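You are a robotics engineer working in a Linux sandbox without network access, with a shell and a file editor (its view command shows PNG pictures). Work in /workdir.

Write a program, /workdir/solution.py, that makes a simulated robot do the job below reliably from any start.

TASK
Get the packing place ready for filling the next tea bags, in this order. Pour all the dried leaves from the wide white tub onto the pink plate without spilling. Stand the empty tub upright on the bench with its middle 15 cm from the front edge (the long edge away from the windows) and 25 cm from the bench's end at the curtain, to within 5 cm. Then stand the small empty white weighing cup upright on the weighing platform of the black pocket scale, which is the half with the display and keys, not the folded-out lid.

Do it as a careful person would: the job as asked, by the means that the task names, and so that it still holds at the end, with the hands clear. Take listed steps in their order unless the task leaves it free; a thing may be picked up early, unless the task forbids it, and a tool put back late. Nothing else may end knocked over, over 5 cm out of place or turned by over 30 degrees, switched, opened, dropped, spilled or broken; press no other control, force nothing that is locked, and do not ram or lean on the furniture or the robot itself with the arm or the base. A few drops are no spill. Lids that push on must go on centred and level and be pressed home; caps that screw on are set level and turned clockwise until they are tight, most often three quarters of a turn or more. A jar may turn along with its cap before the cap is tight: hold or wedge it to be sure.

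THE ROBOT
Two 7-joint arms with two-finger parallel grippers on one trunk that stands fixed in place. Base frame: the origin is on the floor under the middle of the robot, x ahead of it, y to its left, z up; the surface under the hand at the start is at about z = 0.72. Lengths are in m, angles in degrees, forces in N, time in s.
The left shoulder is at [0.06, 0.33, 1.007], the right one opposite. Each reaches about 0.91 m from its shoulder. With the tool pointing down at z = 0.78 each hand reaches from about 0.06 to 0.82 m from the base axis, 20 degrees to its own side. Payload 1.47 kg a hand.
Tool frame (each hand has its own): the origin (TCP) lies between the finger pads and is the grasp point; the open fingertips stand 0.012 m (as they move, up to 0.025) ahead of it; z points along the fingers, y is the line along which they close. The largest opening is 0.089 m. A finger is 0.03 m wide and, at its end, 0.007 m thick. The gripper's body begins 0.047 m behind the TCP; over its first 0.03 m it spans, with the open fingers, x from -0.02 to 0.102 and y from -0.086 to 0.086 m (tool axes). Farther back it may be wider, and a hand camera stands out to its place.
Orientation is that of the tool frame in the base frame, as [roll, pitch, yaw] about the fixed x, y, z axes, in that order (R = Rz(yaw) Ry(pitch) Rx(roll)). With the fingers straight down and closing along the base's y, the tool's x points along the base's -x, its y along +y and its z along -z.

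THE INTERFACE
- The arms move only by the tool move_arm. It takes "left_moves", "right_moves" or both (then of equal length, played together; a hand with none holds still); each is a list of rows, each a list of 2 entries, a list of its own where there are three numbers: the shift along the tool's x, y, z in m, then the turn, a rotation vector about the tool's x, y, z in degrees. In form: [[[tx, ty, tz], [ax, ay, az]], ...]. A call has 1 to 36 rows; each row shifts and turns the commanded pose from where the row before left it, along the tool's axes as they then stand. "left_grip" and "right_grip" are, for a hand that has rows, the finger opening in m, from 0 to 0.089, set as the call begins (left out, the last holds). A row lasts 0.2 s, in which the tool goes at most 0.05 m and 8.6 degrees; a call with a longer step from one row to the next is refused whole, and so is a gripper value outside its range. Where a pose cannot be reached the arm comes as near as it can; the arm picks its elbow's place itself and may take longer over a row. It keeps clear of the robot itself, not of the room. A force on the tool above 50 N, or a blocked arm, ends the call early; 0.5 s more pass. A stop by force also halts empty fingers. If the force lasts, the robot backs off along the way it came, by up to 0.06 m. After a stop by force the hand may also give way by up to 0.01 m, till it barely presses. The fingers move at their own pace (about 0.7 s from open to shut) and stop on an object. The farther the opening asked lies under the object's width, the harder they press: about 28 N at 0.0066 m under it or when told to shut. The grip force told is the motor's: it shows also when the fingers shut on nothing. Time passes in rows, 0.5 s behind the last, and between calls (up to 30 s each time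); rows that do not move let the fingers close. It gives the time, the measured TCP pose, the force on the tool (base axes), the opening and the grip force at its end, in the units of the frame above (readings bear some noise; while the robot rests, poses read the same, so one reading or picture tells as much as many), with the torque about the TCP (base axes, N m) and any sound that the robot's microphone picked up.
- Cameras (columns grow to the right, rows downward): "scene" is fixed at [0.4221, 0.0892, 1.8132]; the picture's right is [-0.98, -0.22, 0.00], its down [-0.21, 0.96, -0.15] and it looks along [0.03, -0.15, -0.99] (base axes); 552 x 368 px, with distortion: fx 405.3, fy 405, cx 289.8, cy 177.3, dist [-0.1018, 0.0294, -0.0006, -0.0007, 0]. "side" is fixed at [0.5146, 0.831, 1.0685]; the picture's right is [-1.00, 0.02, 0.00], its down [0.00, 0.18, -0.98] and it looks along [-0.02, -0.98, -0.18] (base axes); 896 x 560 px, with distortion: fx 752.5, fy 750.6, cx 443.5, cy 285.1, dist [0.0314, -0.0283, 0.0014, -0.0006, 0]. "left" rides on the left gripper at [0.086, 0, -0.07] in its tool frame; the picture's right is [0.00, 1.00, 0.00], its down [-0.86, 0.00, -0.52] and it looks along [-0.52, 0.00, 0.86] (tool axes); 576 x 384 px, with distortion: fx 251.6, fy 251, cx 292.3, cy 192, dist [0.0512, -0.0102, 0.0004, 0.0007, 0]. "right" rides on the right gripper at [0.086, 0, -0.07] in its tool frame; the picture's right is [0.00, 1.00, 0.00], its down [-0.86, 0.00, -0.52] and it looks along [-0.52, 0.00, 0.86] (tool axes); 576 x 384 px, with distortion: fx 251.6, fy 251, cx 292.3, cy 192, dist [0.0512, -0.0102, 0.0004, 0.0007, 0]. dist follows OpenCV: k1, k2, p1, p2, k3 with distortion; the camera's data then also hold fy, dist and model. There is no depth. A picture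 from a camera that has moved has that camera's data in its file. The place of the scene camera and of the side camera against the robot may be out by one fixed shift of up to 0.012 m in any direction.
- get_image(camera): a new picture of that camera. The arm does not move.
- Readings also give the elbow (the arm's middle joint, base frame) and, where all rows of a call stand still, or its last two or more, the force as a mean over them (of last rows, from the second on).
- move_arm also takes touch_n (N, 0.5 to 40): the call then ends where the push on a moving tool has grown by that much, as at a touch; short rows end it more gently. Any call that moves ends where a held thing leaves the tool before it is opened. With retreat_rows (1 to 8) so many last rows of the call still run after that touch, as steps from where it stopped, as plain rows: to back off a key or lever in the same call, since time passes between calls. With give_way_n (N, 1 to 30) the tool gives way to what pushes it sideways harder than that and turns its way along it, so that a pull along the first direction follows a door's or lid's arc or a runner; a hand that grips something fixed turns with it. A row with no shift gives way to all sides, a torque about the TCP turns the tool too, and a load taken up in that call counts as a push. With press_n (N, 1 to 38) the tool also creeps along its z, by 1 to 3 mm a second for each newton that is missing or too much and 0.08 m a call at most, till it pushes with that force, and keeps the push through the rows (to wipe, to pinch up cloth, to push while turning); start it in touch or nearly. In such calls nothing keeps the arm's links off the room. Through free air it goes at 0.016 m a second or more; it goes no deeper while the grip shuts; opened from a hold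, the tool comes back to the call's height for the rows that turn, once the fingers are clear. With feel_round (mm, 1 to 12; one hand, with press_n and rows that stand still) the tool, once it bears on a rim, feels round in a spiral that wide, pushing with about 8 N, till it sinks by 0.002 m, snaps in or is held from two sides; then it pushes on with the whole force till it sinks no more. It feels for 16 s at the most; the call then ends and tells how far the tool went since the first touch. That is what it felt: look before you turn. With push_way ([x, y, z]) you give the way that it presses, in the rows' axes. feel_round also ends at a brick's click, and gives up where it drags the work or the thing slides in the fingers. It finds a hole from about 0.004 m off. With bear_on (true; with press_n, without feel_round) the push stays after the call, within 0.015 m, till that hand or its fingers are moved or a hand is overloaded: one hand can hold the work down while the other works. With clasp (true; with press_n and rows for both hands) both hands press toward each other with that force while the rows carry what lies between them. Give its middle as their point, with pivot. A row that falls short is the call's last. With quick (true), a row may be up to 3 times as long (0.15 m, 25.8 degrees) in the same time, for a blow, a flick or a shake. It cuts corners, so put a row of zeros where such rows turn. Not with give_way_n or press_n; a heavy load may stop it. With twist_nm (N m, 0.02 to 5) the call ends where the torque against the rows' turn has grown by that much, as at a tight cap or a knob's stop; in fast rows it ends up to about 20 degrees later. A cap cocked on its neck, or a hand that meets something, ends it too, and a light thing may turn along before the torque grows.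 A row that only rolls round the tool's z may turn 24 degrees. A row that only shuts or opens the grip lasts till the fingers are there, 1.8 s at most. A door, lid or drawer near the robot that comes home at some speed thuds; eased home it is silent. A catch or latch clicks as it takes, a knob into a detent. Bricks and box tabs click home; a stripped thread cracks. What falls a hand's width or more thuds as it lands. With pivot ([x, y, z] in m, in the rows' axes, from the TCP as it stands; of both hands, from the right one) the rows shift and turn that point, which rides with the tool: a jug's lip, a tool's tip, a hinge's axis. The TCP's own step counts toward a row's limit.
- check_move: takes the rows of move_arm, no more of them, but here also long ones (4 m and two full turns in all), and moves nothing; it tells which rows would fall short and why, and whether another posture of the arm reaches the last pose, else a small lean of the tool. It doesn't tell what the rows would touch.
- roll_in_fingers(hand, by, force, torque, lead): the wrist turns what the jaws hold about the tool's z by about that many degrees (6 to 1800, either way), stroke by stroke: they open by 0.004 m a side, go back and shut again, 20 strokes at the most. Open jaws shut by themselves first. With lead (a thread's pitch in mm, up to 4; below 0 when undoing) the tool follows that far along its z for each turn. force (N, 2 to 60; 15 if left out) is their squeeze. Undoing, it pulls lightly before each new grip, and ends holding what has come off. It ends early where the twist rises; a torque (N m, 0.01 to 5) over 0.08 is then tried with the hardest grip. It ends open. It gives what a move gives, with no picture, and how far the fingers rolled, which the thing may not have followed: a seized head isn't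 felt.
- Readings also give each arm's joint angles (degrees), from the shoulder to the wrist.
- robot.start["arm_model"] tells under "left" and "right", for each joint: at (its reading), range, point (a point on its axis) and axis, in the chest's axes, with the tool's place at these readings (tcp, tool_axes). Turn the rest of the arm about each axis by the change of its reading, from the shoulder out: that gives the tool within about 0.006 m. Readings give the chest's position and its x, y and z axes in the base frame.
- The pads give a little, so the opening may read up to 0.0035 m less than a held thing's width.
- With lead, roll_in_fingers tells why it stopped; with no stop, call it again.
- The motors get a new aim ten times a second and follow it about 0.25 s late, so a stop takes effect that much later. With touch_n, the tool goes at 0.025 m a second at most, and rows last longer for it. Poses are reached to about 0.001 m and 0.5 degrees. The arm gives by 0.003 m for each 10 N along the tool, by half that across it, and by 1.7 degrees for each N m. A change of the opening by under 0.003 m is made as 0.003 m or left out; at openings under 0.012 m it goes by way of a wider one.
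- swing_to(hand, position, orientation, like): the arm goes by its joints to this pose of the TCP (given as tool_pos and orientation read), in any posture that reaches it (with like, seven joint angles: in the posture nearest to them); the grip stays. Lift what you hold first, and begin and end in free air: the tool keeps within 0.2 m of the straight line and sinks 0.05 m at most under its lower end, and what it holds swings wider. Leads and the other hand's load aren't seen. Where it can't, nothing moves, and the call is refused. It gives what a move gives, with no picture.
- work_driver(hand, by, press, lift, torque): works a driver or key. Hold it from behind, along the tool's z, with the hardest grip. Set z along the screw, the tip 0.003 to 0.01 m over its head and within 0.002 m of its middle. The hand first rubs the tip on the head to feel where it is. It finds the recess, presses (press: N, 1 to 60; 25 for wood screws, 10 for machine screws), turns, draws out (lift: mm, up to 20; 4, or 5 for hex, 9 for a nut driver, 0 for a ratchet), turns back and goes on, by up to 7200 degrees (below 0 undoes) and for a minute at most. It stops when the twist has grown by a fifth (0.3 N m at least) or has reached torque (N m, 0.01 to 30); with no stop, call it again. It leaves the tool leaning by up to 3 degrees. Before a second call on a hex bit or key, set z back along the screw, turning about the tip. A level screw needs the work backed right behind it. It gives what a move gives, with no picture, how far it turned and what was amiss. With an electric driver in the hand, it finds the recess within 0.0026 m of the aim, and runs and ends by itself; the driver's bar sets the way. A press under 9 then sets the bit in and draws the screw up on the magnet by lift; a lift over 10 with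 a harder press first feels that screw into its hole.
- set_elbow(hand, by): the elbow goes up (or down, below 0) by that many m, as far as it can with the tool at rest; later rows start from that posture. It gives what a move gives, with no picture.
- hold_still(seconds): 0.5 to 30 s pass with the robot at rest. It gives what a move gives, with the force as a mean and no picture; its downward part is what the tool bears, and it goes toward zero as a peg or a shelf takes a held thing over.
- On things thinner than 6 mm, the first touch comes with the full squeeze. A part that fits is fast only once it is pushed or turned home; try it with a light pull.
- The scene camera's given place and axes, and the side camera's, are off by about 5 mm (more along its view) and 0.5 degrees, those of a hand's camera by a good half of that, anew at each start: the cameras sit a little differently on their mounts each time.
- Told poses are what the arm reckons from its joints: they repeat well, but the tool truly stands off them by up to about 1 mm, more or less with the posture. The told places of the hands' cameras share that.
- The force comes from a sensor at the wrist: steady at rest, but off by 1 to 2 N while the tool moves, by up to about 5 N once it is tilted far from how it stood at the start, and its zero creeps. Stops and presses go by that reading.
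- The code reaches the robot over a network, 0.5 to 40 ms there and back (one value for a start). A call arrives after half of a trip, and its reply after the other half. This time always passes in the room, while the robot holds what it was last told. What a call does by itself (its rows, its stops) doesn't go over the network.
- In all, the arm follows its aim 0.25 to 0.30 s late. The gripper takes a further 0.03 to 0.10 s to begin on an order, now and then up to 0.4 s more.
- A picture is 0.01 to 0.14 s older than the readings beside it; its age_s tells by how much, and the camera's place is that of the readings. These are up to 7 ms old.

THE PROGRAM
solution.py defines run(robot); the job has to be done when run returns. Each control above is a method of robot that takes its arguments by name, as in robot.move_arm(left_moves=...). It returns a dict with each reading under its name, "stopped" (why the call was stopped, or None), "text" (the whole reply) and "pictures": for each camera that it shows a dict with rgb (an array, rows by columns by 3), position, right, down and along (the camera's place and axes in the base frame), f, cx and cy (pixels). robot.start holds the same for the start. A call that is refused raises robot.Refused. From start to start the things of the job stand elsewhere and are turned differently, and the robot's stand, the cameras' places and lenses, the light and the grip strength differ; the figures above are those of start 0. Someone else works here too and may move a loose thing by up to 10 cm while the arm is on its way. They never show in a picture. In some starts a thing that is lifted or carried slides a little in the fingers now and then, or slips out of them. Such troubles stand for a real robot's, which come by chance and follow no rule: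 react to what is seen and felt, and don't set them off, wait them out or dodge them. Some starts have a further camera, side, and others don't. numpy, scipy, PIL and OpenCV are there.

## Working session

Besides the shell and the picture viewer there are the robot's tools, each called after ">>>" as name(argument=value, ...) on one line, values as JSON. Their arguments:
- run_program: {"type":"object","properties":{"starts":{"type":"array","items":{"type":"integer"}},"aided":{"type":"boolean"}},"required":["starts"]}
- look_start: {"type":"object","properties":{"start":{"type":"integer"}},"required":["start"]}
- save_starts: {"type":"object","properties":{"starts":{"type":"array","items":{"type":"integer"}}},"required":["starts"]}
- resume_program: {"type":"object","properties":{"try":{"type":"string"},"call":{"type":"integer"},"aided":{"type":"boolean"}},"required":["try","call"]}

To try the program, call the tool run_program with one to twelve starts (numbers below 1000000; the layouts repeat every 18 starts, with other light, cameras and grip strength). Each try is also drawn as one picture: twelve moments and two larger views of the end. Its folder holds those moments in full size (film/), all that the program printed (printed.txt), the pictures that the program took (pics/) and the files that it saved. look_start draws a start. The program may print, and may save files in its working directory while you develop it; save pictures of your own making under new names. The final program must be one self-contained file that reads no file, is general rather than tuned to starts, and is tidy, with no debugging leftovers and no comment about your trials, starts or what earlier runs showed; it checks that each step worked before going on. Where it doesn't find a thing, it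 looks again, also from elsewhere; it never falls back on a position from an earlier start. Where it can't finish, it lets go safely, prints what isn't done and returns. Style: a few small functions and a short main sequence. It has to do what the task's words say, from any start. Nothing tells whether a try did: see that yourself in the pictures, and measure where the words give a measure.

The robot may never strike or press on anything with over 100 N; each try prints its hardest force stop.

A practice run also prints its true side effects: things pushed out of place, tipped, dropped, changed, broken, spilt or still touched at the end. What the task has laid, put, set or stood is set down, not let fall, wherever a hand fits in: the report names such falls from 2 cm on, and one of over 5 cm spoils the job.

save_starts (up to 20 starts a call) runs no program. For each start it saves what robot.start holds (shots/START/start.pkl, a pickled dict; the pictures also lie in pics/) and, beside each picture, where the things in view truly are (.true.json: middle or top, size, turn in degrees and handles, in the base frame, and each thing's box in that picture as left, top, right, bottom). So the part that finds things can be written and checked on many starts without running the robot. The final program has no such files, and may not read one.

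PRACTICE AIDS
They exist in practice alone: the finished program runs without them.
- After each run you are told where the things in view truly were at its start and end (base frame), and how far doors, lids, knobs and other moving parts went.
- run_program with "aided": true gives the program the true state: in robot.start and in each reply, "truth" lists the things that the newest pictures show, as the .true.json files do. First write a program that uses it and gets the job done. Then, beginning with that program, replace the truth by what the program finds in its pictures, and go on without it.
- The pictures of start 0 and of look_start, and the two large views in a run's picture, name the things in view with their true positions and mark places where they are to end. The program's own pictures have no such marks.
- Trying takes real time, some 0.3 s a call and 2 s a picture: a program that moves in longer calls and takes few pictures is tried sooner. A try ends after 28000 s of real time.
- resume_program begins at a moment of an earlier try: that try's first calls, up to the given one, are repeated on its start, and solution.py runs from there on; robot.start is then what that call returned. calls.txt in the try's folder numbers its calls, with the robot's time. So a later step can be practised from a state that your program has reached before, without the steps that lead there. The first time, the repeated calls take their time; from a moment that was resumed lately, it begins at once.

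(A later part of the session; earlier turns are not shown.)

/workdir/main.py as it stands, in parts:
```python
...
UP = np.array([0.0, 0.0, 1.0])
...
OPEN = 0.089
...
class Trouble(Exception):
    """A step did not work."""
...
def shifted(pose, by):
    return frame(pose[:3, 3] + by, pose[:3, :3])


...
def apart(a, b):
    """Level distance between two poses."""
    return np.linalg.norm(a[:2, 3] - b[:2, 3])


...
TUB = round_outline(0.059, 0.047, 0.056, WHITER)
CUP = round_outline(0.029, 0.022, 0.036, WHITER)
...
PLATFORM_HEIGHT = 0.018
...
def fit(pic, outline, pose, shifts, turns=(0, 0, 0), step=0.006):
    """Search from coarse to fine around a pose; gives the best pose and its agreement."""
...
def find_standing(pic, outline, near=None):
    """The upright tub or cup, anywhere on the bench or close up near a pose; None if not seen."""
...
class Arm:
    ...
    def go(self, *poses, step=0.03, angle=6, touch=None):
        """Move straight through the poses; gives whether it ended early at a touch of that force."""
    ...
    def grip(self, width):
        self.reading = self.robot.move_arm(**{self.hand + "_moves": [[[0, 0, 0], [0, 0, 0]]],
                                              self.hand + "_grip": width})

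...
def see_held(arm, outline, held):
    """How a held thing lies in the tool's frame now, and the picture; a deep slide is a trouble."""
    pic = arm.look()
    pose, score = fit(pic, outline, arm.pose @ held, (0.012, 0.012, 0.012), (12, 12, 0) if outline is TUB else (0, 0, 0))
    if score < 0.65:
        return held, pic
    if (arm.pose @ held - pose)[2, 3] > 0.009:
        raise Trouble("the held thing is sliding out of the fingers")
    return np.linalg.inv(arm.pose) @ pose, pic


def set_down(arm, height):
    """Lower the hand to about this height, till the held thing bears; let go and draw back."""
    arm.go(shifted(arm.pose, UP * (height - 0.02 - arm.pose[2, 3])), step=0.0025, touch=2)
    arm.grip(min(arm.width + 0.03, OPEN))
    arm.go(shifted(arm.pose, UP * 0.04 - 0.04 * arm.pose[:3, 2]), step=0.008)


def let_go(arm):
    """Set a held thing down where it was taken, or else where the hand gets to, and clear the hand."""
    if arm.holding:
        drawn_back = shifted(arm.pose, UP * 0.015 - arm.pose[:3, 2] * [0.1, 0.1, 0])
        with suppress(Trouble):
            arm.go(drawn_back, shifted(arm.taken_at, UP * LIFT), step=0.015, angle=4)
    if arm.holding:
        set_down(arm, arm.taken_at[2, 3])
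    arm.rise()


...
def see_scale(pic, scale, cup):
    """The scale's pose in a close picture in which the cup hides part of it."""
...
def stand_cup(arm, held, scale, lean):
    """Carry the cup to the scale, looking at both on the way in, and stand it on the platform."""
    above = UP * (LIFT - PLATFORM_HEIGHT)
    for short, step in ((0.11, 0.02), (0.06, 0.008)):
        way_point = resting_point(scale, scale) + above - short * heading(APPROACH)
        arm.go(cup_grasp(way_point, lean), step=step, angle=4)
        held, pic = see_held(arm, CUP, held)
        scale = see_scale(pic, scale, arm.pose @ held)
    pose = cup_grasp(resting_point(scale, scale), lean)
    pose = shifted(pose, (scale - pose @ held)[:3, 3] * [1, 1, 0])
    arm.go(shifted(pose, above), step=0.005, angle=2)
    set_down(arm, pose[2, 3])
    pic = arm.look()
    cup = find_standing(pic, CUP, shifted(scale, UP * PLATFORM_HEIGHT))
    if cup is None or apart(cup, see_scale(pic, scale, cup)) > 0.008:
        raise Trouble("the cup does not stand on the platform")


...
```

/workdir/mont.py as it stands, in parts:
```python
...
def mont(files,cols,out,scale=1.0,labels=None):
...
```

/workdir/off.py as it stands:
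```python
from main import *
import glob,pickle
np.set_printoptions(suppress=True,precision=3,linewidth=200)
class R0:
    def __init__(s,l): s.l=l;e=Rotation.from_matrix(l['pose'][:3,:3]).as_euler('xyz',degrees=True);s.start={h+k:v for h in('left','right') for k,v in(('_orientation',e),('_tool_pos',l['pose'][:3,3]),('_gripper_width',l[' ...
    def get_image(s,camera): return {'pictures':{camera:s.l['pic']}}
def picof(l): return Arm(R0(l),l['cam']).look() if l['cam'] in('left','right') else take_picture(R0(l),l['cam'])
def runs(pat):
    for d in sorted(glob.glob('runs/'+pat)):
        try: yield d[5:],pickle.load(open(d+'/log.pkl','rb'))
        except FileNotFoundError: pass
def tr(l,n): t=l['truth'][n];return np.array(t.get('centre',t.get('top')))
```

>>> run_program(starts=[10,100,101,104,107,2,5], aided=true)

```text
start 10: the program ran to its end; ended at 96 s after 60 calls; force stops 0; side effects: none; picture: runs/015_start10/film.png
truly, at the start (base frame, m): leaf tub middle [0.404, 0.044, 0.748], turned 17.0 degrees; plastic plate middle [0.815, 0.06, 0.734], turned -90.0 degrees; packing bench top [0.635, -0.26, 0.72], turned -90.0 degrees; weighing cup middle [0.49, -0.243, 0.738], turned -45.0 degrees; scale platform top [0.922, -0.229, 0.74], turned 18.0 degrees; crimping iron jaw middle [0.651, -0.093, 0.735], turned to 16.0 degrees (shut 16.0, open 0.0); mini crimping iron middle [0.682, -0.112, 0.735], turned 93.0 degrees; dried leaf middle [0.624, -0.024, 0.724], turned 45.0 degrees; dried leaf middle [0.636, -0.012, 0.724], turned 8.0 degrees; unsealed tea bag middle [0.649, 0.063, 0.725], its own corners [[0.671, 0.103, 0.726], [0.617, 0.096, 0.726], [0.627, 0.026, 0.725], [0.681, 0.034, 0.725]], 100% lying open; leaf sack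 middle [0.777, -0.407, 0.908], turned -90.0 degrees
truly, at the end (base frame, m): leaf tub middle [0.431, 0.143, 0.748], turned 18.0 degrees; plastic plate middle [0.815, 0.06, 0.734], turned -90.0 degrees; packing bench top [0.635, -0.26, 0.72], turned -90.0 degrees; weighing cup middle [0.924, -0.227, 0.758], turned -4.0 degrees; scale platform top [0.922, -0.229, 0.74], turned 18.0 degrees; pocket scale middle [0.924, -0.243, 0.732], turned 18.0 degrees; scale tare key middle [0.95, -0.26, 0.737], slid to -0.0 (shut 0.0, open 0.002); dried leaf middle [0.872, -0.179, 0.724], turned -60.0 degrees; scale power key middle [0.953, -0.27, 0.737], slid to -0.0 (shut 0.0, open 0.002); scale lid middle [0.982, -0.223, 0.739], turned to 180.0 degrees (shut 0.0, open 180.0); empty plastic bag middle [0.938, -0.35, 0.73], its own corners [[0.882, -0.316, 0.728], [0.897, -0.393, 0.729], [0.997, -0.384, 0.732], [0.966, -0.307, 0.73]], 95% lying open; leaf sack middle [0.777, -0.407, 0.908], turned -90.0 degrees; filter bag pack middle [1.009, -0.12, 0.739], turned -85.0 degrees; kraft pouch middle [1.032, -0.206, 0.728], its own corners [[1.09, -0.248, 0.728], [1.093, -0.168, 0.728], [0.978, -0.164, 0.728], [0.975, -0.244, 0.728]], 100% lying open; kraft pouch middle [1.034, -0.207, 0.727], its own corners [[1.093, -0.247, 0.727], [1.093, -0.167, 0.727], [0.978, -0.167, 0.727], [0.978, -0.247, 0.727]], 100% lying open; dried leaf middle [0.968, -0.072, 0.724], turned -125.0 degrees
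truly, parts that move: crimping iron jaw turns from 16 (shut) to 0 (open) degrees: 16 at the start, 16 to 16 on the way, 16 at the end; crimping iron switch slides from 0 (shut) to 7 (open) mm: 7 at the start, 7 to 7 on the way, 7 at the end; scale tare key slides from 0 (shut) to 2 (open) mm: -0 at the start, -0 to -0 on the way, -0 at the end; scale lid turns from 0 (shut) to 180 (open) degrees: 180 at the start, 180 to 180 on the way, 180 at the end; scale power key slides from 0 (shut) to 2 (open) mm: -0 at the start, -0 to -0 on the way, -0 at the end

start 100: the program ran to its end; ended at 96 s after 60 calls; force stops 0; side effects: none; picture: runs/015_start100/film.png
truly, at the start (base frame, m): leaf tub middle [0.404, 0.044, 0.748], turned 17.0 degrees; plastic plate middle [0.815, 0.06, 0.734], turned -90.0 degrees; packing bench top [0.635, -0.26, 0.72], turned -90.0 degrees; weighing cup middle [0.49, -0.243, 0.738], turned -45.0 degrees; scale platform top [0.922, -0.229, 0.74], turned 18.0 degrees
truly, at the end (base frame, m): leaf tub middle [0.437, 0.142, 0.748], turned 17.0 degrees; plastic plate middle [0.815, 0.06, 0.734], turned -90.0 degrees; packing bench top [0.635, -0.26, 0.72], turned -90.0 degrees; weighing cup middle [0.925, -0.229, 0.758], turned -3.0 degrees; scale platform top [0.922, -0.229, 0.74], turned 18.0 degrees; pocket scale middle [0.924, -0.242, 0.732], turned 18.0 degrees; scale tare key middle [0.95, -0.26, 0.737], slid to -0.0 (shut 0.0, open 0.002); dried leaf middle [0.872, -0.179, 0.724], turned -60.0 degrees; scale power key middle [0.953, -0.27, 0.737], slid to -0.0 (shut 0.0, open 0.002); scale lid middle [0.982, -0.223, 0.739], turned to 180.0 degrees (shut 0.0, open 180.0); empty plastic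 bag middle [0.938, -0.35, 0.73], its own corners [[0.882, -0.316, 0.728], [0.897, -0.393, 0.729], [0.997, -0.384, 0.732], [0.966, -0.307, 0.73]], 95% lying open; leaf sack middle [0.777, -0.407, 0.908], turned -90.0 degrees; filter bag pack middle [1.009, -0.12, 0.739], turned -85.0 degrees; kraft pouch middle [1.032, -0.206, 0.728], its own corners [[1.09, -0.248, 0.728], [1.093, -0.168, 0.728], [0.978, -0.164, 0.728], [0.975, -0.244, 0.728]], 100% lying open; kraft pouch middle [1.034, -0.206, 0.727], its own corners [[1.093, -0.246, 0.727], [1.093, -0.166, 0.727], [0.978, -0.166, 0.727], [0.978, -0.246, 0.727]], 100% lying open; dried leaf middle [0.968, -0.072, 0.724], turned -125.0 degrees
truly, parts that move: crimping iron jaw turns from 16 (shut) to 0 (open) degrees: 16 at the start, 16 to 16 on the way, 16 at the end; crimping iron switch slides from 0 (shut) to 7 (open) mm: 7 at the start, 7 to 7 on the way, 7 at the end; scale tare key slides from 0 (shut) to 2 (open) mm: -0 at the start, -0 to -0 on the way, -0 at the end; scale lid turns from 0 (shut) to 180 (open) degrees: 180 at the start, 180 to 180 on the way, 180 at the end; scale power key slides from 0 (shut) to 2 (open) mm: -0 at the start, -0 to -0 on the way, -0 at the end

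start 101: the program ran to its end; ended at 93 s after 60 calls; force stops 0; side effects: none; picture: runs/015_start101/film.png
truly, at the start (base frame, m): leaf tub middle [0.378, 0.037, 0.748], turned -105.0 degrees; plastic plate middle [0.765, 0.11, 0.734], turned -90.0 degrees; packing bench top [0.585, -0.21, 0.72], turned -90.0 degrees; weighing cup middle [0.304, -0.199, 0.738], turned -138.0 degrees; scale platform top [0.727, -0.07, 0.74], turned -96.0 degrees; unsealed tea bag middle [0.599, 0.113, 0.725], its own corners [[0.621, 0.153, 0.726], [0.567, 0.146, 0.726], [0.577, 0.077, 0.725], [0.631, 0.084, 0.725]], 100% lying open; dried leaf middle [0.574, 0.026, 0.724], turned 45.0 degrees; dried leaf middle [0.586, 0.038, 0.724], turned 8.0 degrees; dried leaf middle [0.651, 0.294, 0.724], turned -15.0 degrees; crimping iron jaw middle [0.601, -0.043, 0.735], turned to 16.0 degrees (shut 16.0, open 0.0); mini crimping iron middle [0.632, -0.062, 0.735], turned 93.0 degrees
truly, at the end (base frame, m): leaf tub middle [0.383, 0.194, 0.748], turned -104.0 degrees; plastic plate middle [0.765, 0.11, 0.734], turned -90.0 degrees; packing bench top [0.585, -0.21, 0.72], turned -90.0 degrees; weighing cup middle [0.727, -0.071, 0.758], turned -81.0 degrees; scale platform top [0.727, -0.07, 0.74], turned -96.0 degrees; scale tare key middle [0.687, -0.083, 0.737], slid to -0.0 (shut 0.0, open 0.002); scale power key middle [0.676, -0.082, 0.737], slid to -0.0 (shut 0.0, open 0.002); pocket scale middle [0.714, -0.067, 0.732], turned -96.0 degrees; crimping iron switch middle [0.639, -0.081, 0.747], slid to 0.007 (shut 0.0, open 0.007); scale lid middle [0.708, -0.127, 0.739], turned to 180.0 degrees (shut 0.0, open 180.0); mini crimping iron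 middle [0.632, -0.062, 0.735], turned 93.0 degrees; crimping iron jaw middle [0.601, -0.043, 0.735], turned to 16.0 degrees (shut 16.0, open 0.0); dried leaf middle [0.822, -0.129, 0.724], turned -60.0 degrees; dry stalk middle [0.747, -0.191, 0.724], turned -90.0 degrees; dried leaf middle [0.586, 0.038, 0.724], turned 8.0 degrees; dried leaf middle [0.739, -0.209, 0.724], turned 10.0 degrees
truly, parts that move: crimping iron jaw turns from 16 (shut) to 0 (open) degrees: 16 at the start, 16 to 16 on the way, 16 at the end; scale power key slides from 0 (shut) to 2 (open) mm: -0 at the start, -0 to -0 on the way, -0 at the end; scale tare key slides from 0 (shut) to 2 (open) mm: -0 at the start, -0 to -0 on the way, -0 at the end; scale lid turns from 0 (shut) to 180 (open) degrees: 180 at the start, 180 to 180 on the way, 180 at the end; crimping iron switch slides from 0 (shut) to 7 (open) mm: 7 at the start, 7 to 7 on the way, 7 at the end

start 104: the program ran to its end; ended at 158 s after 108 calls; force stops 0; side effects: none; picture: runs/015_start104/film.png
truly, at the start (base frame, m): leaf tub middle [0.519, 0.209, 0.748], turned -36.0 degrees; plastic plate middle [0.815, 0.01, 0.734], turned -90.0 degrees; packing bench top [0.635, -0.31, 0.72], turned -90.0 degrees; weighing cup middle [0.493, -0.409, 0.738], turned 13.0 degrees; scale platform top [0.79, -0.208, 0.74], turned -100.0 degrees; crimping iron jaw middle [0.651, -0.143, 0.735], turned to 16.0 degrees (shut 16.0, open 0.0)
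truly, at the end (base frame, m): leaf tub middle [0.431, 0.097, 0.748], turned -33.0 degrees; plastic plate middle [0.815, 0.01, 0.734], turned -90.0 degrees; packing bench top [0.635, -0.31, 0.72], turned -90.0 degrees; weighing cup middle [0.791, -0.207, 0.758], turned 40.0 degrees; scale platform top [0.79, -0.208, 0.74], turned -100.0 degrees; leaf sack middle [0.777, -0.457, 0.908], turned -90.0 degrees
truly, parts that move: crimping iron jaw turns from 16 (shut) to 0 (open) degrees: 16 at the start, 16 to 16 on the way, 16 at the end; scale power key slides from 0 (shut) to 2 (open) mm: -0 at the start, -0 to -0 on the way, -0 at the end; scale tare key slides from 0 (shut) to 2 (open) mm: -0 at the start, -0 to -0 on the way, -0 at the end; crimping iron switch slides from 0 (shut) to 7 (open) mm: 7 at the start, 7 to 7 on the way, 7 at the end; scale lid turns from 0 (shut) to 180 (open) degrees: 180 at the start, 180 to 180 on the way, 180 at the end
Stopped: the cup was not found. Not done: stand the cup on the scale.

start 107: the program ran to its end; ended at 93 s after 60 calls; force stops 0; side effects: none; picture: runs/015_start107/film.png
truly, at the start (base frame, m): leaf tub middle [0.358, 0.028, 0.748], turned -154.0 degrees; plastic plate middle [0.815, 0.01, 0.734], turned -90.0 degrees; packing bench top [0.635, -0.31, 0.72], turned -90.0 degrees; weighing cup middle [0.546, -0.276, 0.738], turned 50.0 degrees; scale platform top [0.782, -0.186, 0.74], turned -28.0 degrees; unsealed tea bag middle [0.649, 0.013, 0.725], its own corners [[0.671, 0.053, 0.726], [0.617, 0.046, 0.726], [0.627, -0.024, 0.725], [0.681, -0.016, 0.725]], 100% lying open; dried leaf middle [0.695, 0.248, 0.724], turned 15.0 degrees; dried leaf middle [0.636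, -0.062, 0.724], turned 8.0 degrees; dried leaf middle [0.624, -0.074, 0.724], turned 45.0 degrees
truly, at the end (base frame, m): leaf tub middle [0.434, 0.106, 0.748], turned -160.0 degrees; plastic plate middle [0.815, 0.01, 0.734], turned -90.0 degrees; packing bench top [0.635, -0.31, 0.72], turned -90.0 degrees; weighing cup middle [0.783, -0.185, 0.758], turned 49.0 degrees; scale platform top [0.782, -0.186, 0.74], turned -28.0 degrees; crimping iron switch middle [0.689, -0.181, 0.747], slid to 0.007 (shut 0.0, open 0.007); pocket scale middle [0.774, -0.197, 0.732], turned -28.0 degrees; scale tare key middle [0.779, -0.227, 0.737], slid to -0.0 (shut 0.0, open 0.002); scale power key middle [0.774, -0.237, 0.737], slid to -0.0 (shut 0.0, open 0.002); mini crimping iron middle [0.682, -0.162, 0.735], turned 93.0 degrees; scale lid middle [0.828, -0.225, 0.739], turned to 180.0 degrees (shut 0.0, open 180.0); crimping iron jaw middle [0.651, -0.143, 0.735], turned to 16.0 degrees (shut 16.0, open 0.0); dried leaf middle [0.872, -0.229, 0.724], turned -60.0 degrees; dry stalk middle [0.797, -0.291, 0.724], turned -90.0 degrees; dried leaf middle [0.789, -0.309, 0.724], turned 10.0 degrees; plastic spoon middle [0.819, -0.025, 0.73], turned 71.0 degrees
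truly, parts that move: crimping iron jaw turns from 16 (shut) to 0 (open) degrees: 16 at the start, 16 to 16 on the way, 16 at the end; crimping iron switch slides from 0 (shut) to 7 (open) mm: 7 at the start, 7 to 7 on the way, 7 at the end; scale tare key slides from 0 (shut) to 2 (open) mm: -0 at the start, -0 to -0 on the way, -0 at the end; scale power key slides from 0 (shut) to 2 (open) mm: -0 at the start, -0 to -0 on the way, -0 at the end; scale lid turns from 0 (shut) to 180 (open) degrees: 180 at the start, 180 to 180 on the way, 180 at the end

start 2: the program ran to its end; ended at 95 s after 60 calls; force stops 0; side effects: none; picture: runs/015_start2/film.png
truly, at the start (base frame, m): leaf tub middle [0.466, 0.257, 0.748], turned 96.0 degrees; plastic plate middle [0.765, 0.06, 0.734], turned -90.0 degrees; packing bench top [0.585, -0.26, 0.72], turned -90.0 degrees; weighing cup middle [0.406, -0.251, 0.738], turned 139.0 degrees; scale platform top [0.849, -0.224, 0.74], turned -99.0 degrees; crimping iron jaw middle [0.601, -0.093, 0.735], turned to 16.0 degrees (shut 16.0, open 0.0); dried leaf middle [0.574, -0.024, 0.724], turned 45.0 degrees; unsealed tea bag middle [0.599, 0.063, 0.725], its own corners [[0.621, 0.103, 0.726], [0.567, 0.096, 0.726], [0.577, 0.027, 0.725], [0.631, 0.034, 0.725]], 100% lying open; dried leaf middle [0.586, -0.012, 0.724], turned 8.0 degrees; mini crimping iron middle [0.632, -0.112, 0.735], turned 93.0 degrees
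truly, at the end (base frame, m): leaf tub middle [0.384, 0.147, 0.748], turned 101.0 degrees; plastic plate middle [0.765, 0.06, 0.734], turned -90.0 degrees; packing bench top [0.585, -0.26, 0.72], turned -90.0 degrees; weighing cup middle [0.849, -0.225, 0.758], turned 174.0 degrees; scale platform top [0.849, -0.224, 0.74], turned -99.0 degrees; scale tare key middle [0.809, -0.235, 0.737], slid to -0.0 (shut 0.0, open 0.002); scale power key middle [0.798, -0.233, 0.737], slid to -0.0 (shut 0.0, open 0.002); pocket scale middle [0.836, -0.22, 0.732], turned -99.0 degrees; dried leaf middle [0.822, -0.179, 0.724], turned -60.0 degrees; scale lid middle [0.827, -0.28, 0.739], turned to 180.0 degrees (shut 0.0, open 180.0); dry stalk middle [0.747, -0.241, 0.724], turned -90.0 degrees; dried leaf middle [0.739, -0.259, 0.724], turned 10.0 degrees; filter bag pack middle [0.959, -0.12, 0.739], turned -85.0 degrees; leaf sack middle [0.727, -0.407, 0.908], turned -90.0 degrees; empty plastic bag middle [0.888, -0.35, 0.73], its own corners [[0.832, -0.316, 0.728], [0.847, -0.393, 0.729], [0.947, -0.384, 0.732], [0.916, -0.307, 0.73]], 95% lying open; kraft pouch middle [0.982, -0.206, 0.728], its own corners [[1.04, -0.248, 0.728], [1.043, -0.168, 0.728], [0.928, -0.164, 0.728], [0.925, -0.244, 0.728]], 100% lying open
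truly, parts that move: crimping iron jaw turns from 16 (shut) to 0 (open) degrees: 16 at the start, 16 to 16 on the way, 16 at the end; crimping iron switch slides from 0 (shut) to 7 (open) mm: 7 at the start, 7 to 7 on the way, 7 at the end; scale lid turns from 0 (shut) to 180 (open) degrees: 180 at the start, 180 to 180 on the way, 180 at the end; scale power key slides from 0 (shut) to 2 (open) mm: -0 at the start, -0 to -0 on the way, -0 at the end; scale tare key slides from 0 (shut) to 2 (open) mm: -0 at the start, -0 to -0 on the way, -0 at the end

start 5: the program ran to its end; ended at 134 s after 86 calls; force stops 0; side effects: none; picture: runs/015_start5/film.png
truly, at the start (base frame, m): leaf tub middle [0.528, 0.223, 0.748], turned 20.0 degrees; plastic plate middle [0.815, 0.06, 0.734], turned -90.0 degrees; packing bench top [0.635, -0.26, 0.72], turned -90.0 degrees; weighing cup middle [0.578, -0.059, 0.738], turned 180.0 degrees; scale platform top [0.857, -0.236, 0.74], turned 106.0 degrees; crimping iron jaw middle [0.651, -0.093, 0.735], turned to 16.0 degrees (shut 16.0, open 0.0); unsealed tea bag middle [0.649, 0.063, 0.725], its own corners [[0.671, 0.103, 0.726], [0.617, 0.096, 0.726], [0.627, 0.026, 0.725], [0.681, 0.034, 0.725]], 100% lying open; dried leaf middle [0.624, -0.024, 0.724], turned 45.0 degrees; dried leaf middle [0.636, -0.012, 0.724], turned 8.0 degrees; mini crimping iron middle [0.682, -0.112, 0.735], turned 93.0 degrees
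truly, at the end (base frame, m): leaf tub middle [0.435, 0.141, 0.748], turned 17.0 degrees; plastic plate middle [0.815, 0.06, 0.734], turned -90.0 degrees; packing bench top [0.635, -0.26, 0.72], turned -90.0 degrees; weighing cup middle [0.855, -0.235, 0.758], turned -170.0 degrees; scale platform top [0.857, -0.236, 0.74], turned 106.0 degrees; scale lid middle [0.853, -0.176, 0.739], turned to 180.0 degrees (shut 0.0, open 180.0); scale tare key middle [0.888, -0.209, 0.737], slid to -0.0 (shut 0.0, open 0.002); pocket scale middle [0.87, -0.234, 0.732], turned 106.0 degrees; dry stalk middle [0.797, -0.241, 0.724], turned -90.0 degrees; scale power key middle [0.899, -0.206, 0.737], slid to -0.0 (shut 0.0, open 0.002); dried leaf middle [0.789, -0.259, 0.724], turned 10.0 degrees; leaf sack middle [0.777, -0.407, 0.908], turned -90.0 degrees; mini crimping iron middle [0.682, -0.112, 0.735], turned 93.0 degrees; empty plastic bag middle [0.938, -0.35, 0.73], its own corners [[0.882, -0.316, 0.728], [0.897, -0.393, 0.729], [0.997, -0.384, 0.732], [0.966, -0.307, 0.73]], 95% lying open; filter bag pack middle [1.009, -0.12, 0.739], turned -85.0 degrees; dried leaf middle [0.968, -0.072, 0.724], turned -125.0 degrees
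truly, parts that move: crimping iron jaw turns from 16 (shut) to 0 (open) degrees: 16 at the start, 16 to 16 on the way, 16 at the end; scale lid turns from 0 (shut) to 180 (open) degrees: 180 at the start, 180 to 180 on the way, 180 at the end; crimping iron switch slides from 0 (shut) to 7 (open) mm: 7 at the start, 7 to 7 on the way, 7 at the end; scale tare key slides from 0 (shut) to 2 (open) mm: -0 at the start, -0 to -0 on the way, -0 at the end; scale power key slides from 0 (shut) to 2 (open) mm: -0 at the start, -0 to -0 on the way, -0 at the end
```

```bash
cd /workdir && python3 rep.py 015; cut -c1-200 runs/015_start104/out.txt | sed -n '/pick_cup/,$p' | head -80
```

```text
015_start2 L2 tub[ 4 -3] cup[ 0 -1 18] slide 0 slide 1 CO0.99 CU0.96 CUh0.86 PL0.95 PLh0.55 SC0.79 TU1.00 TUh0.95 t94
015_start5 L5 tub[ 5 -9] cup[-2  1 18] slide 2 slide 2 CO0.97 CU0.95 CUh0.90 PL0.96 PLh0.54 SC0.81 TU1.00 TUh0.91 t132
         TROUBLE stand_cup>set_down>go ('stopped in row 9 (right hand): the held thing left the tool; the commanded pose is now the measured one',)
015_start10 L10 tub[ 1 -7] cup[ 2  2 18] slide 0 slide 1 CO0.98 CU0.98 CUh0.92 PL0.97 PLh0.49 SC0.80 TU0.97 TUh0.90 t94
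015_start100 L10 tub[ 7 -8] cup[ 3  0 18] slide 12 slide 0 CO0.98 CU0.99 CUh0.96 PL0.94 PLh0.47 SC0.86 TU0.98 TUh0.82 t94
015_start101 L11 tub[ 3 -6] cup[ 0 -1 18] slide 0 slide 0 CO0.99 CU0.96 CUh0.71 PL0.94 PLh0.45 SC0.91 TU0.99 TUh0.88 t92
015_start104 L14 tub[ 1 -3] cup[ 1  1 18] slide 0 slide 1 CO0.84 CU0.33 CUh0.51 PL0.97 PLh0.55 SC0.82 TU0.98 TUh0.91 t158
         TROUBLE stand_cup ('the cup does not stand on the platform',)
         TROUBLE pick_cup>seek ('the cup was not found',)
         TROUBLE pick_cup>seek ('the cup was not found',)
         TROUBLE pick_cup>seek ('the cup was not found',)
         TROUBLE pick_cup>seek ('the cup was not found',)
015_start107 L17 tub[4 6] cup[ 1  1 18] slide 3 slide 1 CO0.85 CU0.99 CUh0.80 PL0.91 PLh0.52 SC0.91 TU0.96 TUh0.91 t91
38 pick_cup>seek>swing t65.2 r p[0.4393, -0.1206, 1.1199] q[19, -16, 11, 110, -2, 76, 30] F[0.2, -0.1, 0.3] w0.0887 g0.2  
39 pick_cup>seek>look pic#11
      fit CUP [ 0.4934 -0.407   0.72  ] tilt 0 yaw 0 score 0.97
40 pick_cup>swing t67.7 r p[0.4912, -0.4036, 0.8814] q[-21, -5, 22, 143, -53, 39, 108] F[-0.1, 0.6, 0.3] w0.0887 g0.2  
41 pick_cup>grip t68.5 r p[0.4915, -0.4034, 0.8818] q[-21, -5, 22, 143, -53, 39, 108] F[-0.2, 0.6, 0.4] w0.0887 g0.0  
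42 pick_cup>close_in>go t69.5 r p[0.4919, -0.403, 0.8397] q[-21, 2, 21, 143, -63, 36, 118] F[-0.4, 0.8, 0.3] w0.0887 g0.1  
43 pick_cup>close_in>look pic#12
      fit CUP [ 0.4949 -0.4074  0.7268] tilt 0 yaw 0 score 0.99
44 pick_cup>close_in>go t70.5 r p[0.494, -0.404, 0.7921] q[-24, 11, 23, 141, -76, 36, 130] F[0.0, 0.5, 0.4] w0.0887 g0.1  
45 pick_cup>close_in>look pic#13
      fit CUP [ 0.4949 -0.4074  0.7249] tilt 0 yaw 0 score 0.99
46 pick_cup>close_in>go t72.9 r p[0.4926, -0.4036, 0.7503] q[-22, 19, 21, 139, -84, 37, 138] F[0.1, 0.4, 0.5] w0.0887 g0.0  
47 pick_cup>close_in>look pic#14
      fit CUP [ 0.4945 -0.407   0.723 ] tilt 0 yaw 0 score 0.99
48 pick_cup>lift>grip t74.1 r p[0.4923, -0.4036, 0.7505] q[-22, 19, 21, 139, -84, 38, 138] F[-0.5, 0.6, 1.1] w0.0552 g2.3  
49 pick_cup>lift>go t75.5 r p[0.4913, -0.4037, 0.7944] q[-23, 11, 23, 141, -74, 37, 128] F[-0.3, 0.7, 0.9] w0.0552 g3.0  
50 pick_cup>lift>see_held>look pic#15
      TRUE cup [ 0.493 -0.408  0.782] yaw 11.0 tilt 0
      fit CUP [ 0.4945 -0.4056  0.766 ] tilt 0 yaw 0 score 0.89
51 stand_cup>go t79.5 r p[0.7008, -0.1406, 0.7967] q[1, 46, 30, 91, -74, 52, 107] F[-0.4, 0.6, 0.4] w0.0552 g2.9  
52 stand_cup>see_held>look pic#16
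      TRUE cup [ 0.705 -0.143  0.784] yaw 41.0 tilt 1
      fit CUP [ 0.7056 -0.1408  0.7702] tilt 0 yaw 29 score 0.51
      fit SCALE [ 0.7902 -0.2047  0.7294] tilt 0 yaw -100 score 0.91
53 stand_cup>go t81.3 r p[0.7375, -0.168, 0.7957] q[-2, 50, 30, 85, -74, 50, 101] F[-0.5, 0.5, 0.2] w0.0552 g1.9  
54 stand_cup>see_held>look pic#17
      TRUE cup [ 0.742 -0.17   0.783] yaw 42.0 tilt 1
      fit CUP [ 0.7415 -0.1682  0.7692] tilt 0 yaw 30 score 0.64
      fit SCALE [ 0.7899 -0.2047  0.7301] tilt 0 yaw -100 score 0.90
55 stand_cup>go t84.6 r p[0.7863, -0.2043, 0.7952] q[-3, 57, 29, 74, -72, 50, 92] F[-0.6, 0.5, 0.4] w0.0552 g1.8  
56 stand_cup>set_down>go t87.7 r p[0.7867, -0.2043, 0.77] q[-2, 59, 27, 73, -73, 48, 94] F[-0.7, 0.5, 0.2] w0.0549 g2.0 stopped in row 13 (right hand): the force on the tool changed by as much as was 
57 stand_cup>set_down>grip t88.7 r p[0.7857, -0.2044, 0.7705] q[-2, 59, 27, 73, -73, 48, 94] F[-0.5, 0.7, 0.3] w0.0849 g0.2  
58 stand_cup>set_down>go t91.2 r p[0.7673, -0.1912, 0.8438] q[-3, 49, 30, 79, -68, 52, 92] F[-0.6, 0.8, 0.7] w0.0849 g0.1  
59 stand_cup>look pic#18
      TRUE cup [ 0.791 -0.207  0.758] yaw 40.0 tilt 0
      fit CUP [ 0.7914 -0.2036  0.7462] tilt 0 yaw -100 score 0.71
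   TROUBLE stand_cup ('the cup does not stand on the platform',)
60 let_go>rise>go t92.3 r p[0.7664, -0.1917, 0.889] q[-4, 45, 32, 79, -64, 55, 88] F[-0.8, 0.7, 0.6] w0.0849 g0.0  
61 seek>swing t94.0 r p[0.6196, -0.0797, 1.0504] q[45, 7, -18, 107, -19, 40, 40] F[-0.7, 0.1, 0.5] w0.0849 g0.0  
62 seek>look pic#19
      fit SCALE [ 0.7914 -0.2066  0.72  ] tilt 0 yaw -101 score 0.85
      fit SCALE [ 0.791  -0.2055  0.7223] tilt 0 yaw -101 score 0.81
      fit SCALE [ 0.7573 -0.2587  0.7163] tilt 0 yaw 79 score 0.54
63 pick_cup>seek>swing t97.2 r p[0.4397, -0.1204, 1.1204] q[19, -16, 11, 110, -2, 76, 30] F[-0.8, -0.1, 0.5] w0.0849 g0.1  
64 pick_cup>seek>look pic#20
      fit CUP [0.6355 0.0985 0.72  ] tilt 0 yaw 0 score 0.56
65 pick_cup>seek>swing t99.5 r p[0.4199, 0.0804, 1.0499] q[80, 6, -29, 100, -10, 66, 55] F[-0.7, 0.4, 0.4] w0.0849 g0.0  
66 pick_cup>seek>look pic#21
      fit CUP [0.6239 0.1026 0.72  ] tilt 0 yaw 0 score 0.50
67 pick_cup>seek>swing t102.2 r p[0.4, -0.3205, 1.05] q[2, -40, 0, 142, 0, 63, 2] F[-0.4, 0.4, 0.0] w0.0849 g0.1  
68 pick_cup>seek>look pic#22
      fit CUP [0.442  0.0835 0.72  ] tilt 0 yaw 0 score 0.52
69 pick_cup>seek>swing t105.0 r p[0.6004, -0.0514, 1.0804] q[50, 9, -20, 96, -11, 54, 36] F[-0.3, 0.1, 0.4] w0.0849 g0.0  
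70 pick_cup>seek>look pic#23
      fit CUP [ 0.796  -0.2124  0.72  ] tilt 0 yaw 0 score 0.54
71 pick_cup>seek>park>swing t108.4 r p[0.4, -0.4596, 1.0502] q[-25, -38, 0, 142, 10, 57, -30] F[-0.1, 0.1, 0.3] w0.0849 g0.1  
72 pick_cup>seek pic#24
      fit CUP [ 0.8009 -0.2109  0.72  ] tilt 0 yaw 0 score 0.57
   TROUBLE pick_cup>seek ('the cup was not found',)
73 seek>swing t110.9 r p[0.6207, -0.0791, 1.0497] q[45, 7, -18, 107, -20, 40, 40] F[0.0, 0.6, 0.4] w0.0849 g0.0  
74 seek>look pic#25
      fit SCALE [ 0.791  -0.2059  0.72  ] tilt 0 yaw -101 score 0.83
      fit SCALE [ 0.791  -0.2059  0.7215] tilt 0 yaw -101 score 0.80
      fit SCALE [ 0.7544 -0.2545  0.7256] tilt 0 yaw 79 score 0.53
75 pick_cup>seek>swing t114.2 r p[0.4401, -0.1202, 1.1203] q[20, -16, 10, 110, -2, 76, 30] F[-0.3, 0.0, 0.3] w0.0849 g0.1  
76 pick_cup>seek>look pic#26
      fit CUP [0.6366 0.0996 0.72  ] tilt 0 yaw 0 score 0.53
77 pick_cup>seek>swing t116.6 r p[0.4204, 0.0803, 1.0495] q[79, 6, -27, 100, -10, 66, 56] F[-0.4, -0.1, 0.6] w0.0849 g0.1  
78 pick_cup>seek>look pic#27
      fit CUP [0.6243 0.1034 0.72  ] tilt 0 yaw 0 score 0.52
79 pick_cup>seek>swing t119.2 r p[0.4003, -0.32, 1.0494] q[1, -40, 0, 142, 0, 63, 2] F[-0.4, 0.4, 0.3] w0.0849 g0.0  
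80 pick_cup>seek>look pic#28
      fit CUP [0.4431 0.0828 0.72  ] tilt 0 yaw 0 score 0.54
81 pick_cup>seek>swing t121.2 r p[0.6005, -0.0497, 1.0801] q[50, 10, -21, 96, -11, 55, 36] F[0.0, 0.2, 0.5] w0.0849 g0.1  
82 pick_cup>seek>look pic#29
      fit CUP [0.2598 0.0531 0.72  ] tilt 0 yaw 0 score 0.53
83 pick_cup>seek>park>swing t123.8 r p[0.3996, -0.4603, 1.0492] q[-25, -38, -1, 142, 10, 57, -30] F[-0.5, 0.4, 0.5] w0.0849 g0.0  
84 pick_cup>seek pic#30
      fit CUP [ 0.8009 -0.2109  0.72  ] tilt 0 yaw 0 score 0.57
   TROUBLE pick_cup>seek ('the cup was not found',)
```

```bash
cd /workdir && cut -c1-260 runs/015_start5/out.txt | sed -n '/stand_cup/,$p' | head -70; cat mont.py; cat > t1.py <<'E'
from off import *
from mont import mont
ims=[];lab=[]
for d,L in runs('015_start104'):
    for i in (14,15,16,17,18,23): ims.append(L[i]['pic']['rgb']);lab.append(str(i))
mont(ims,3,'v/a.png',0.9,lab)
E
python3 t1.py
```

```text
51 stand_cup>go t80.0 r p[0.773, -0.1755, 0.7967] q[53, 64, -46, 86, -44, 22, 111] F[0.0, 0.5, 0.4] w0.0564 g4.0  
52 stand_cup>see_held>look pic#16
      TRUE cup [ 0.775 -0.176  0.784] yaw 180.0 tilt 1
      fit CUP [ 0.7765 -0.1779  0.7638] tilt 0 yaw -0 score 0.93
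      fit SCALE [ 0.8589 -0.2366  0.7215] tilt 0 yaw 105 score 0.91
53 stand_cup>go t81.9 r p[0.8059, -0.1998, 0.7957] q[47, 67, -45, 79, -43, 21, 108] F[-0.3, 0.5, 0.6] w0.0559 g3.7  
54 stand_cup>see_held>look pic#17
      TRUE cup [ 0.807 -0.2    0.783] yaw -176.0 tilt 2
      fit CUP [ 0.8085 -0.2017  0.7635] tilt 0 yaw 0 score 0.92
      fit SCALE [ 0.8589 -0.2366  0.7211] tilt 0 yaw 105 score 0.92
55 stand_cup>go t85.1 r p[0.8565, -0.2345, 0.7964] q[35, 72, -40, 64, -39, 23, 99] F[0.2, 0.7, 0.3] w0.0559 g3.5  
56 stand_cup>set_down>go t87.2 r p[0.8572, -0.2361, 0.7751] q[35, 75, -41, 62, -39, 23, 101] F[0.0, 0.3, 0.8] w0.0552 g1.7 stopped in row 9 (right hand): the held thing left the tool; the commanded pose is now the measured one 
   TROUBLE stand_cup>set_down>go ('stopped in row 9 (right hand): the held thing left the tool; the commanded pose is now the measured one',)
57 let_go>go t92.3 r p[0.576, -0.0608, 0.7937] q[87, 51, -51, 112, -45, 33, 126] F[0.1, 0.3, 0.8] w0.0552 g2.8  
58 let_go>set_down>go t96.9 r p[0.5762, -0.0603, 0.7509] q[86, 58, -48, 110, -44, 31, 129] F[0.3, 0.3, 0.6] w0.0552 g2.0 stopped in row 20 (right hand): the force on the tool changed by as much as was asked; the commanded pose now lies on the row's line, as fa
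59 let_go>set_down>grip t98.0 r p[0.5762, -0.0602, 0.751] q[86, 58, -48, 110, -44, 31, 129] F[0.2, 0.5, 0.5] w0.0849 g0.0  
60 let_go>set_down>go t100.4 r p[0.547, -0.0398, 0.8108] q[92, 48, -50, 114, -44, 38, 125] F[0.1, 0.4, 0.4] w0.0849 g0.1  
61 let_go>rise>go t101.7 r p[0.5472, -0.0395, 0.8901] q[96, 37, -55, 115, -46, 44, 119] F[0.1, 0.5, 0.5] w0.0849 g0.1  
62 seek>swing t104.0 r p[0.6196, -0.0796, 1.0509] q[46, 7, -19, 107, -19, 40, 39] F[-0.3, 0.2, 0.6] w0.0849 g0.1  
63 seek>look pic#18
      TRUE cup [ 0.576 -0.06   0.738] yaw -170.0 tilt 0
      fit SCALE [ 0.8608 -0.2366  0.72  ] tilt 0 yaw 105 score 0.88
      fit SCALE [ 0.8664 -0.2396  0.7084] tilt 0 yaw 106 score 0.87
      fit SCALE [ 0.8754 -0.1802  0.708 ] tilt 0 yaw -73 score 0.63
64 pick_cup>seek>swing t107.2 r p[0.4394, -0.1205, 1.1209] q[19, -16, 11, 110, -2, 76, 30] F[0.2, 0.0, 0.2] w0.0849 g0.2  
65 pick_cup>seek>look pic#19
      fit CUP [ 0.5759 -0.0609  0.72  ] tilt 0 yaw 0 score 0.99
66 pick_cup>swing t110.0 r p[0.5726, -0.0586, 0.8817] q[91, 39, -54, 114, -48, 41, 119] F[0.4, 0.4, 1.0] w0.0849 g0.1  
67 pick_cup>grip t110.9 r p[0.5725, -0.0583, 0.8816] q[91, 39, -54, 114, -48, 41, 119] F[0.2, 0.4, 0.6] w0.0888 g0.1  
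68 pick_cup>close_in>go t111.9 r p[0.5729, -0.0584, 0.8409] q[89, 44, -52, 113, -47, 38, 123] F[0.0, 0.5, 0.9] w0.0888 g0.1  
69 pick_cup>close_in>look pic#20
      fit CUP [ 0.577  -0.062   0.7204] tilt 0 yaw 0 score 0.99
70 pick_cup>close_in>go t113.1 r p[0.5736, -0.0602, 0.7908] q[87, 51, -49, 112, -46, 34, 127] F[0.1, 0.5, 0.8] w0.0888 g0.0  
71 pick_cup>close_in>look pic#21
      fit CUP [ 0.577  -0.062   0.7204] tilt 0 yaw 0 score 0.99
72 pick_cup>close_in>go t115.4 r p[0.5735, -0.0595, 0.7504] q[85, 57, -47, 110, -46, 32, 130] F[0.3, 0.6, 0.7] w0.0888 g0.1  
73 pick_cup>close_in>look pic#22
      fit CUP [ 0.577  -0.062   0.7185] tilt 0 yaw 0 score 0.99
74 pick_cup>lift>grip t116.7 r p[0.5736, -0.0595, 0.7505] q[85, 57, -47, 110, -46, 32, 130] F[0.0, 0.4, 0.9] w0.0552 g2.4  
75 pick_cup>lift>go t118.0 r p[0.5734, -0.0601, 0.7955] q[87, 50, -50, 112, -46, 34, 127] F[0.2, 0.5, 0.3] w0.0552 g2.6  
76 pick_cup>lift>see_held>look pic#23
      TRUE cup [ 0.575 -0.061  0.783] yaw -170.0 tilt 0
      fit CUP [ 0.5765 -0.0634  0.7636] tilt 0 yaw 0 score 0.90
77 stand_cup>go t121.0 r p[0.7729, -0.1737, 0.7952] q[53, 64, -46, 86, -44, 22, 111] F[-0.5, 0.8, 0.6] w0.0552 g2.3  
78 stand_cup>see_held>look pic#24
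      TRUE cup [ 0.774 -0.176  0.781] yaw -170.0 tilt 5
      fit CUP [ 0.7756 -0.1769  0.7614] tilt 0 yaw 0 score 0.93
      fit SCALE [ 0.8585 -0.237   0.7211] tilt 0 yaw 104 score 0.91
79 stand_cup>go t122.8 r p[0.8064, -0.2021, 0.7961] q[46, 66, -45, 79, -42, 22, 107] F[0.0, 0.5, 0.5] w0.0552 g2.4  
80 stand_cup>see_held>look pic#25
      TRUE cup [ 0.808 -0.204  0.782] yaw -170.0 tilt 5
      fit CUP [ 0.8092 -0.205   0.7619] tilt 0 yaw -0 score 0.92
      fit SCALE [ 0.8566 -0.2362  0.7237] tilt 0 yaw 105 score 0.93
81 stand_cup>go t125.9 r p[0.8534, -0.2331, 0.7965] q[36, 72, -41, 65, -39, 23, 100] F[-0.3, 0.5, 0.7] w0.0552 g2.0  
82 stand_cup>set_down>go t128.8 r p[0.8537, -0.2327, 0.773] q[36, 75, -41, 63, -39, 23, 101] F[0.3, 0.4, 0.7] w0.0552 g2.4 stopped in row 12 (right hand): the force on the tool changed by as much as was asked; the commanded pose now lies on the row's line, as 
83 stand_cup>set_down>grip t130.0 r p[0.8537, -0.2328, 0.7731] q[36, 75, -41, 63, -39, 23, 101] F[0.2, 0.4, 0.8] w0.0849 g0.1  
84 stand_cup>set_down>go t132.3 r p[0.8246, -0.2132, 0.8322] q[43, 64, -43, 76, -41, 23, 101] F[0.1, 0.3, 0.6] w0.0849 g0.1  
85 stand_cup>look pic#26
      TRUE cup [ 0.855 -0.235  0.758] yaw -170.0 tilt 0
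      fit CUP [ 0.8555 -0.2362  0.7402] tilt 0 yaw 105 score 0.95
      fit SCALE [ 0.8574 -0.237   0.7245] tilt 0 yaw 106 score 0.81
86 rise>go t133.6 r p[0.8242, -0.2131, 0.8908] q[44, 57, -42, 78, -40, 26, 95] F[0.2, 0.5, 0.8] w0.0849 g0.0  
import sys,cv2,numpy as np
def mont(files,cols,out,scale=1.0,labels=None):
    ims=[cv2.imread(f) if isinstance(f,str) else f for f in files]
    ims=[cv2.resize(i,None,fx=scale,fy=scale,interpolation=cv2.INTER_CUBIC if scale>1 else cv2.INTER_AREA) for i in ims]
    h=max(i.shape[0] for i in ims);w=max(i.shape[1] for i in ims)
    rows=(len(ims)+cols-1)//cols
    M=np.zeros((rows*h,cols*w,3),np.uint8)
    for k,i in enumerate(ims):
        i=i.copy()
        if labels: cv2.putText(i,str(labels[k]),(5,18),0,0.6,(0,255,255),2)
        M[k//cols*h:k//cols*h+i.shape[0],k%cols*w:k%cols*w+i.shape[1]]=i
    cv2.imwrite(out,M)
if __name__=='__main__':
    mont(sys.argv[4:],int(sys.argv[2]),sys.argv[1],float(sys.argv[3]),[f.split('/')[-1][:-4] for f in sys.argv[4:]])
```

View /workdir/v/a.png

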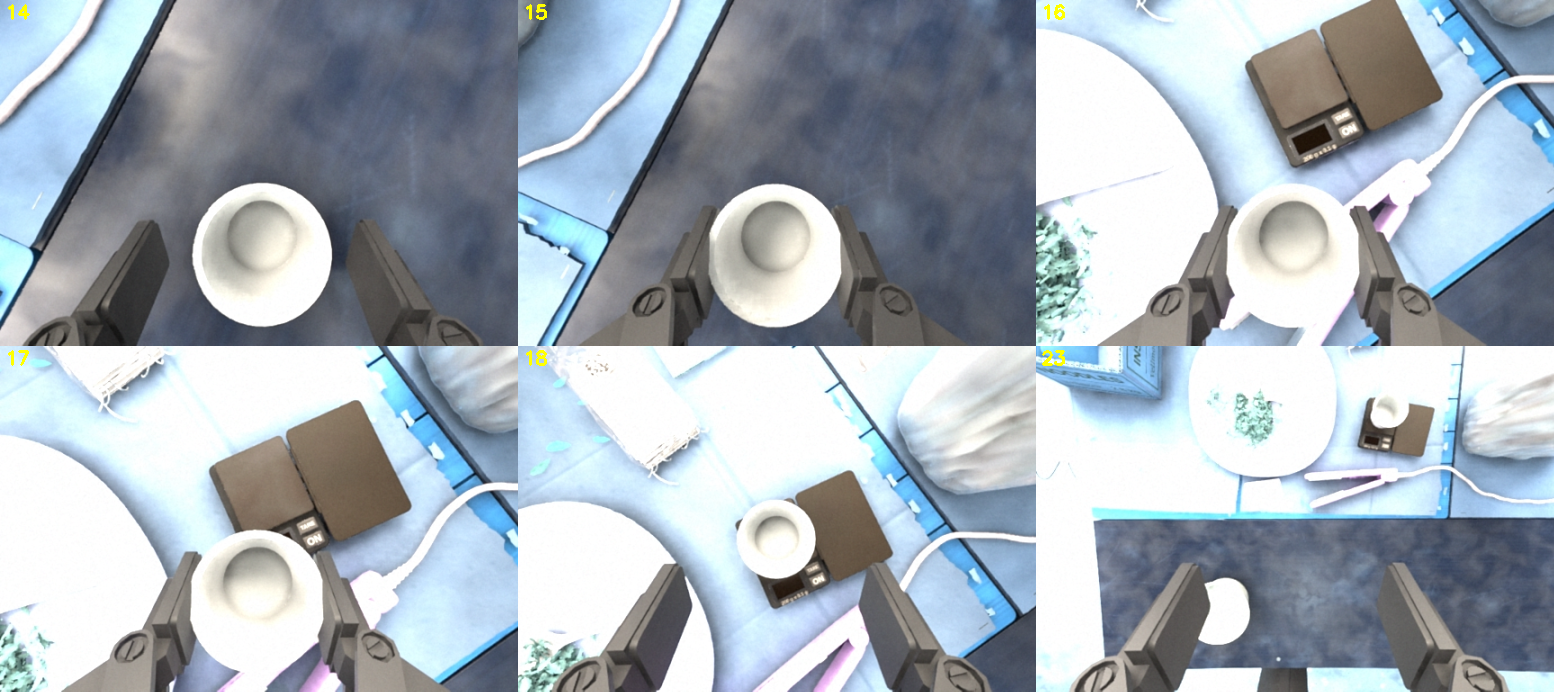

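```bash
cd /workdir && python3 - <<'E'
s=open('main.py').read()
old=s[s.index("def set_down(arm, height):"):s.index("def let_go(arm):")]
new='''def set_down(arm, height):
    """Lower the hand to about this height, till the held thing bears; let go and draw back."""
    below = shifted(arm.pose, UP * (height - 0.02 - arm.pose[2, 3]))
    for _ in range(3):
        with suppress(Trouble):
            if not arm.holding or arm.go(below, step=0.0025, touch=2):
                break
    arm.grip(min(arm.width + 0.03, OPEN))
    arm.go(shifted(arm.pose, UP * 0.04 - 0.04 * arm.pose[:3, 2]), step=0.008)


'''
s=s.replace(old,new)
old=s[s.index("    cup = find_standing(pic, CUP, shifted(scale"):s.index('        raise Trouble("the cup does not stand on')]
new='''    cup, score = fit(pic, CUP, shifted(scale, UP * PLATFORM_HEIGHT), (0.024, 0.024, 0.012))
    if score < 0.55 or apart(cup, see_scale(pic, scale, cup)) > 0.008:
'''
s=s.replace(old,new)
s=s.replace('''    pose, score = fit(pic, outline, arm.pose @ held, (0.012, 0.012, 0.012), (12, 12, 0) if outline is TUB else (0, 0, 0))
''','''    tilt = 12 if outline is TUB else 0
    pose, score = fit(pic, outline, arm.pose @ held, (0.012, 0.012, 0.012), (tilt, tilt, 0))
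''')
open('main.py','w').write(s)
E
cat main.py harness.py > solution.py; python3 -c "import main"
```

```text
(no output)
```

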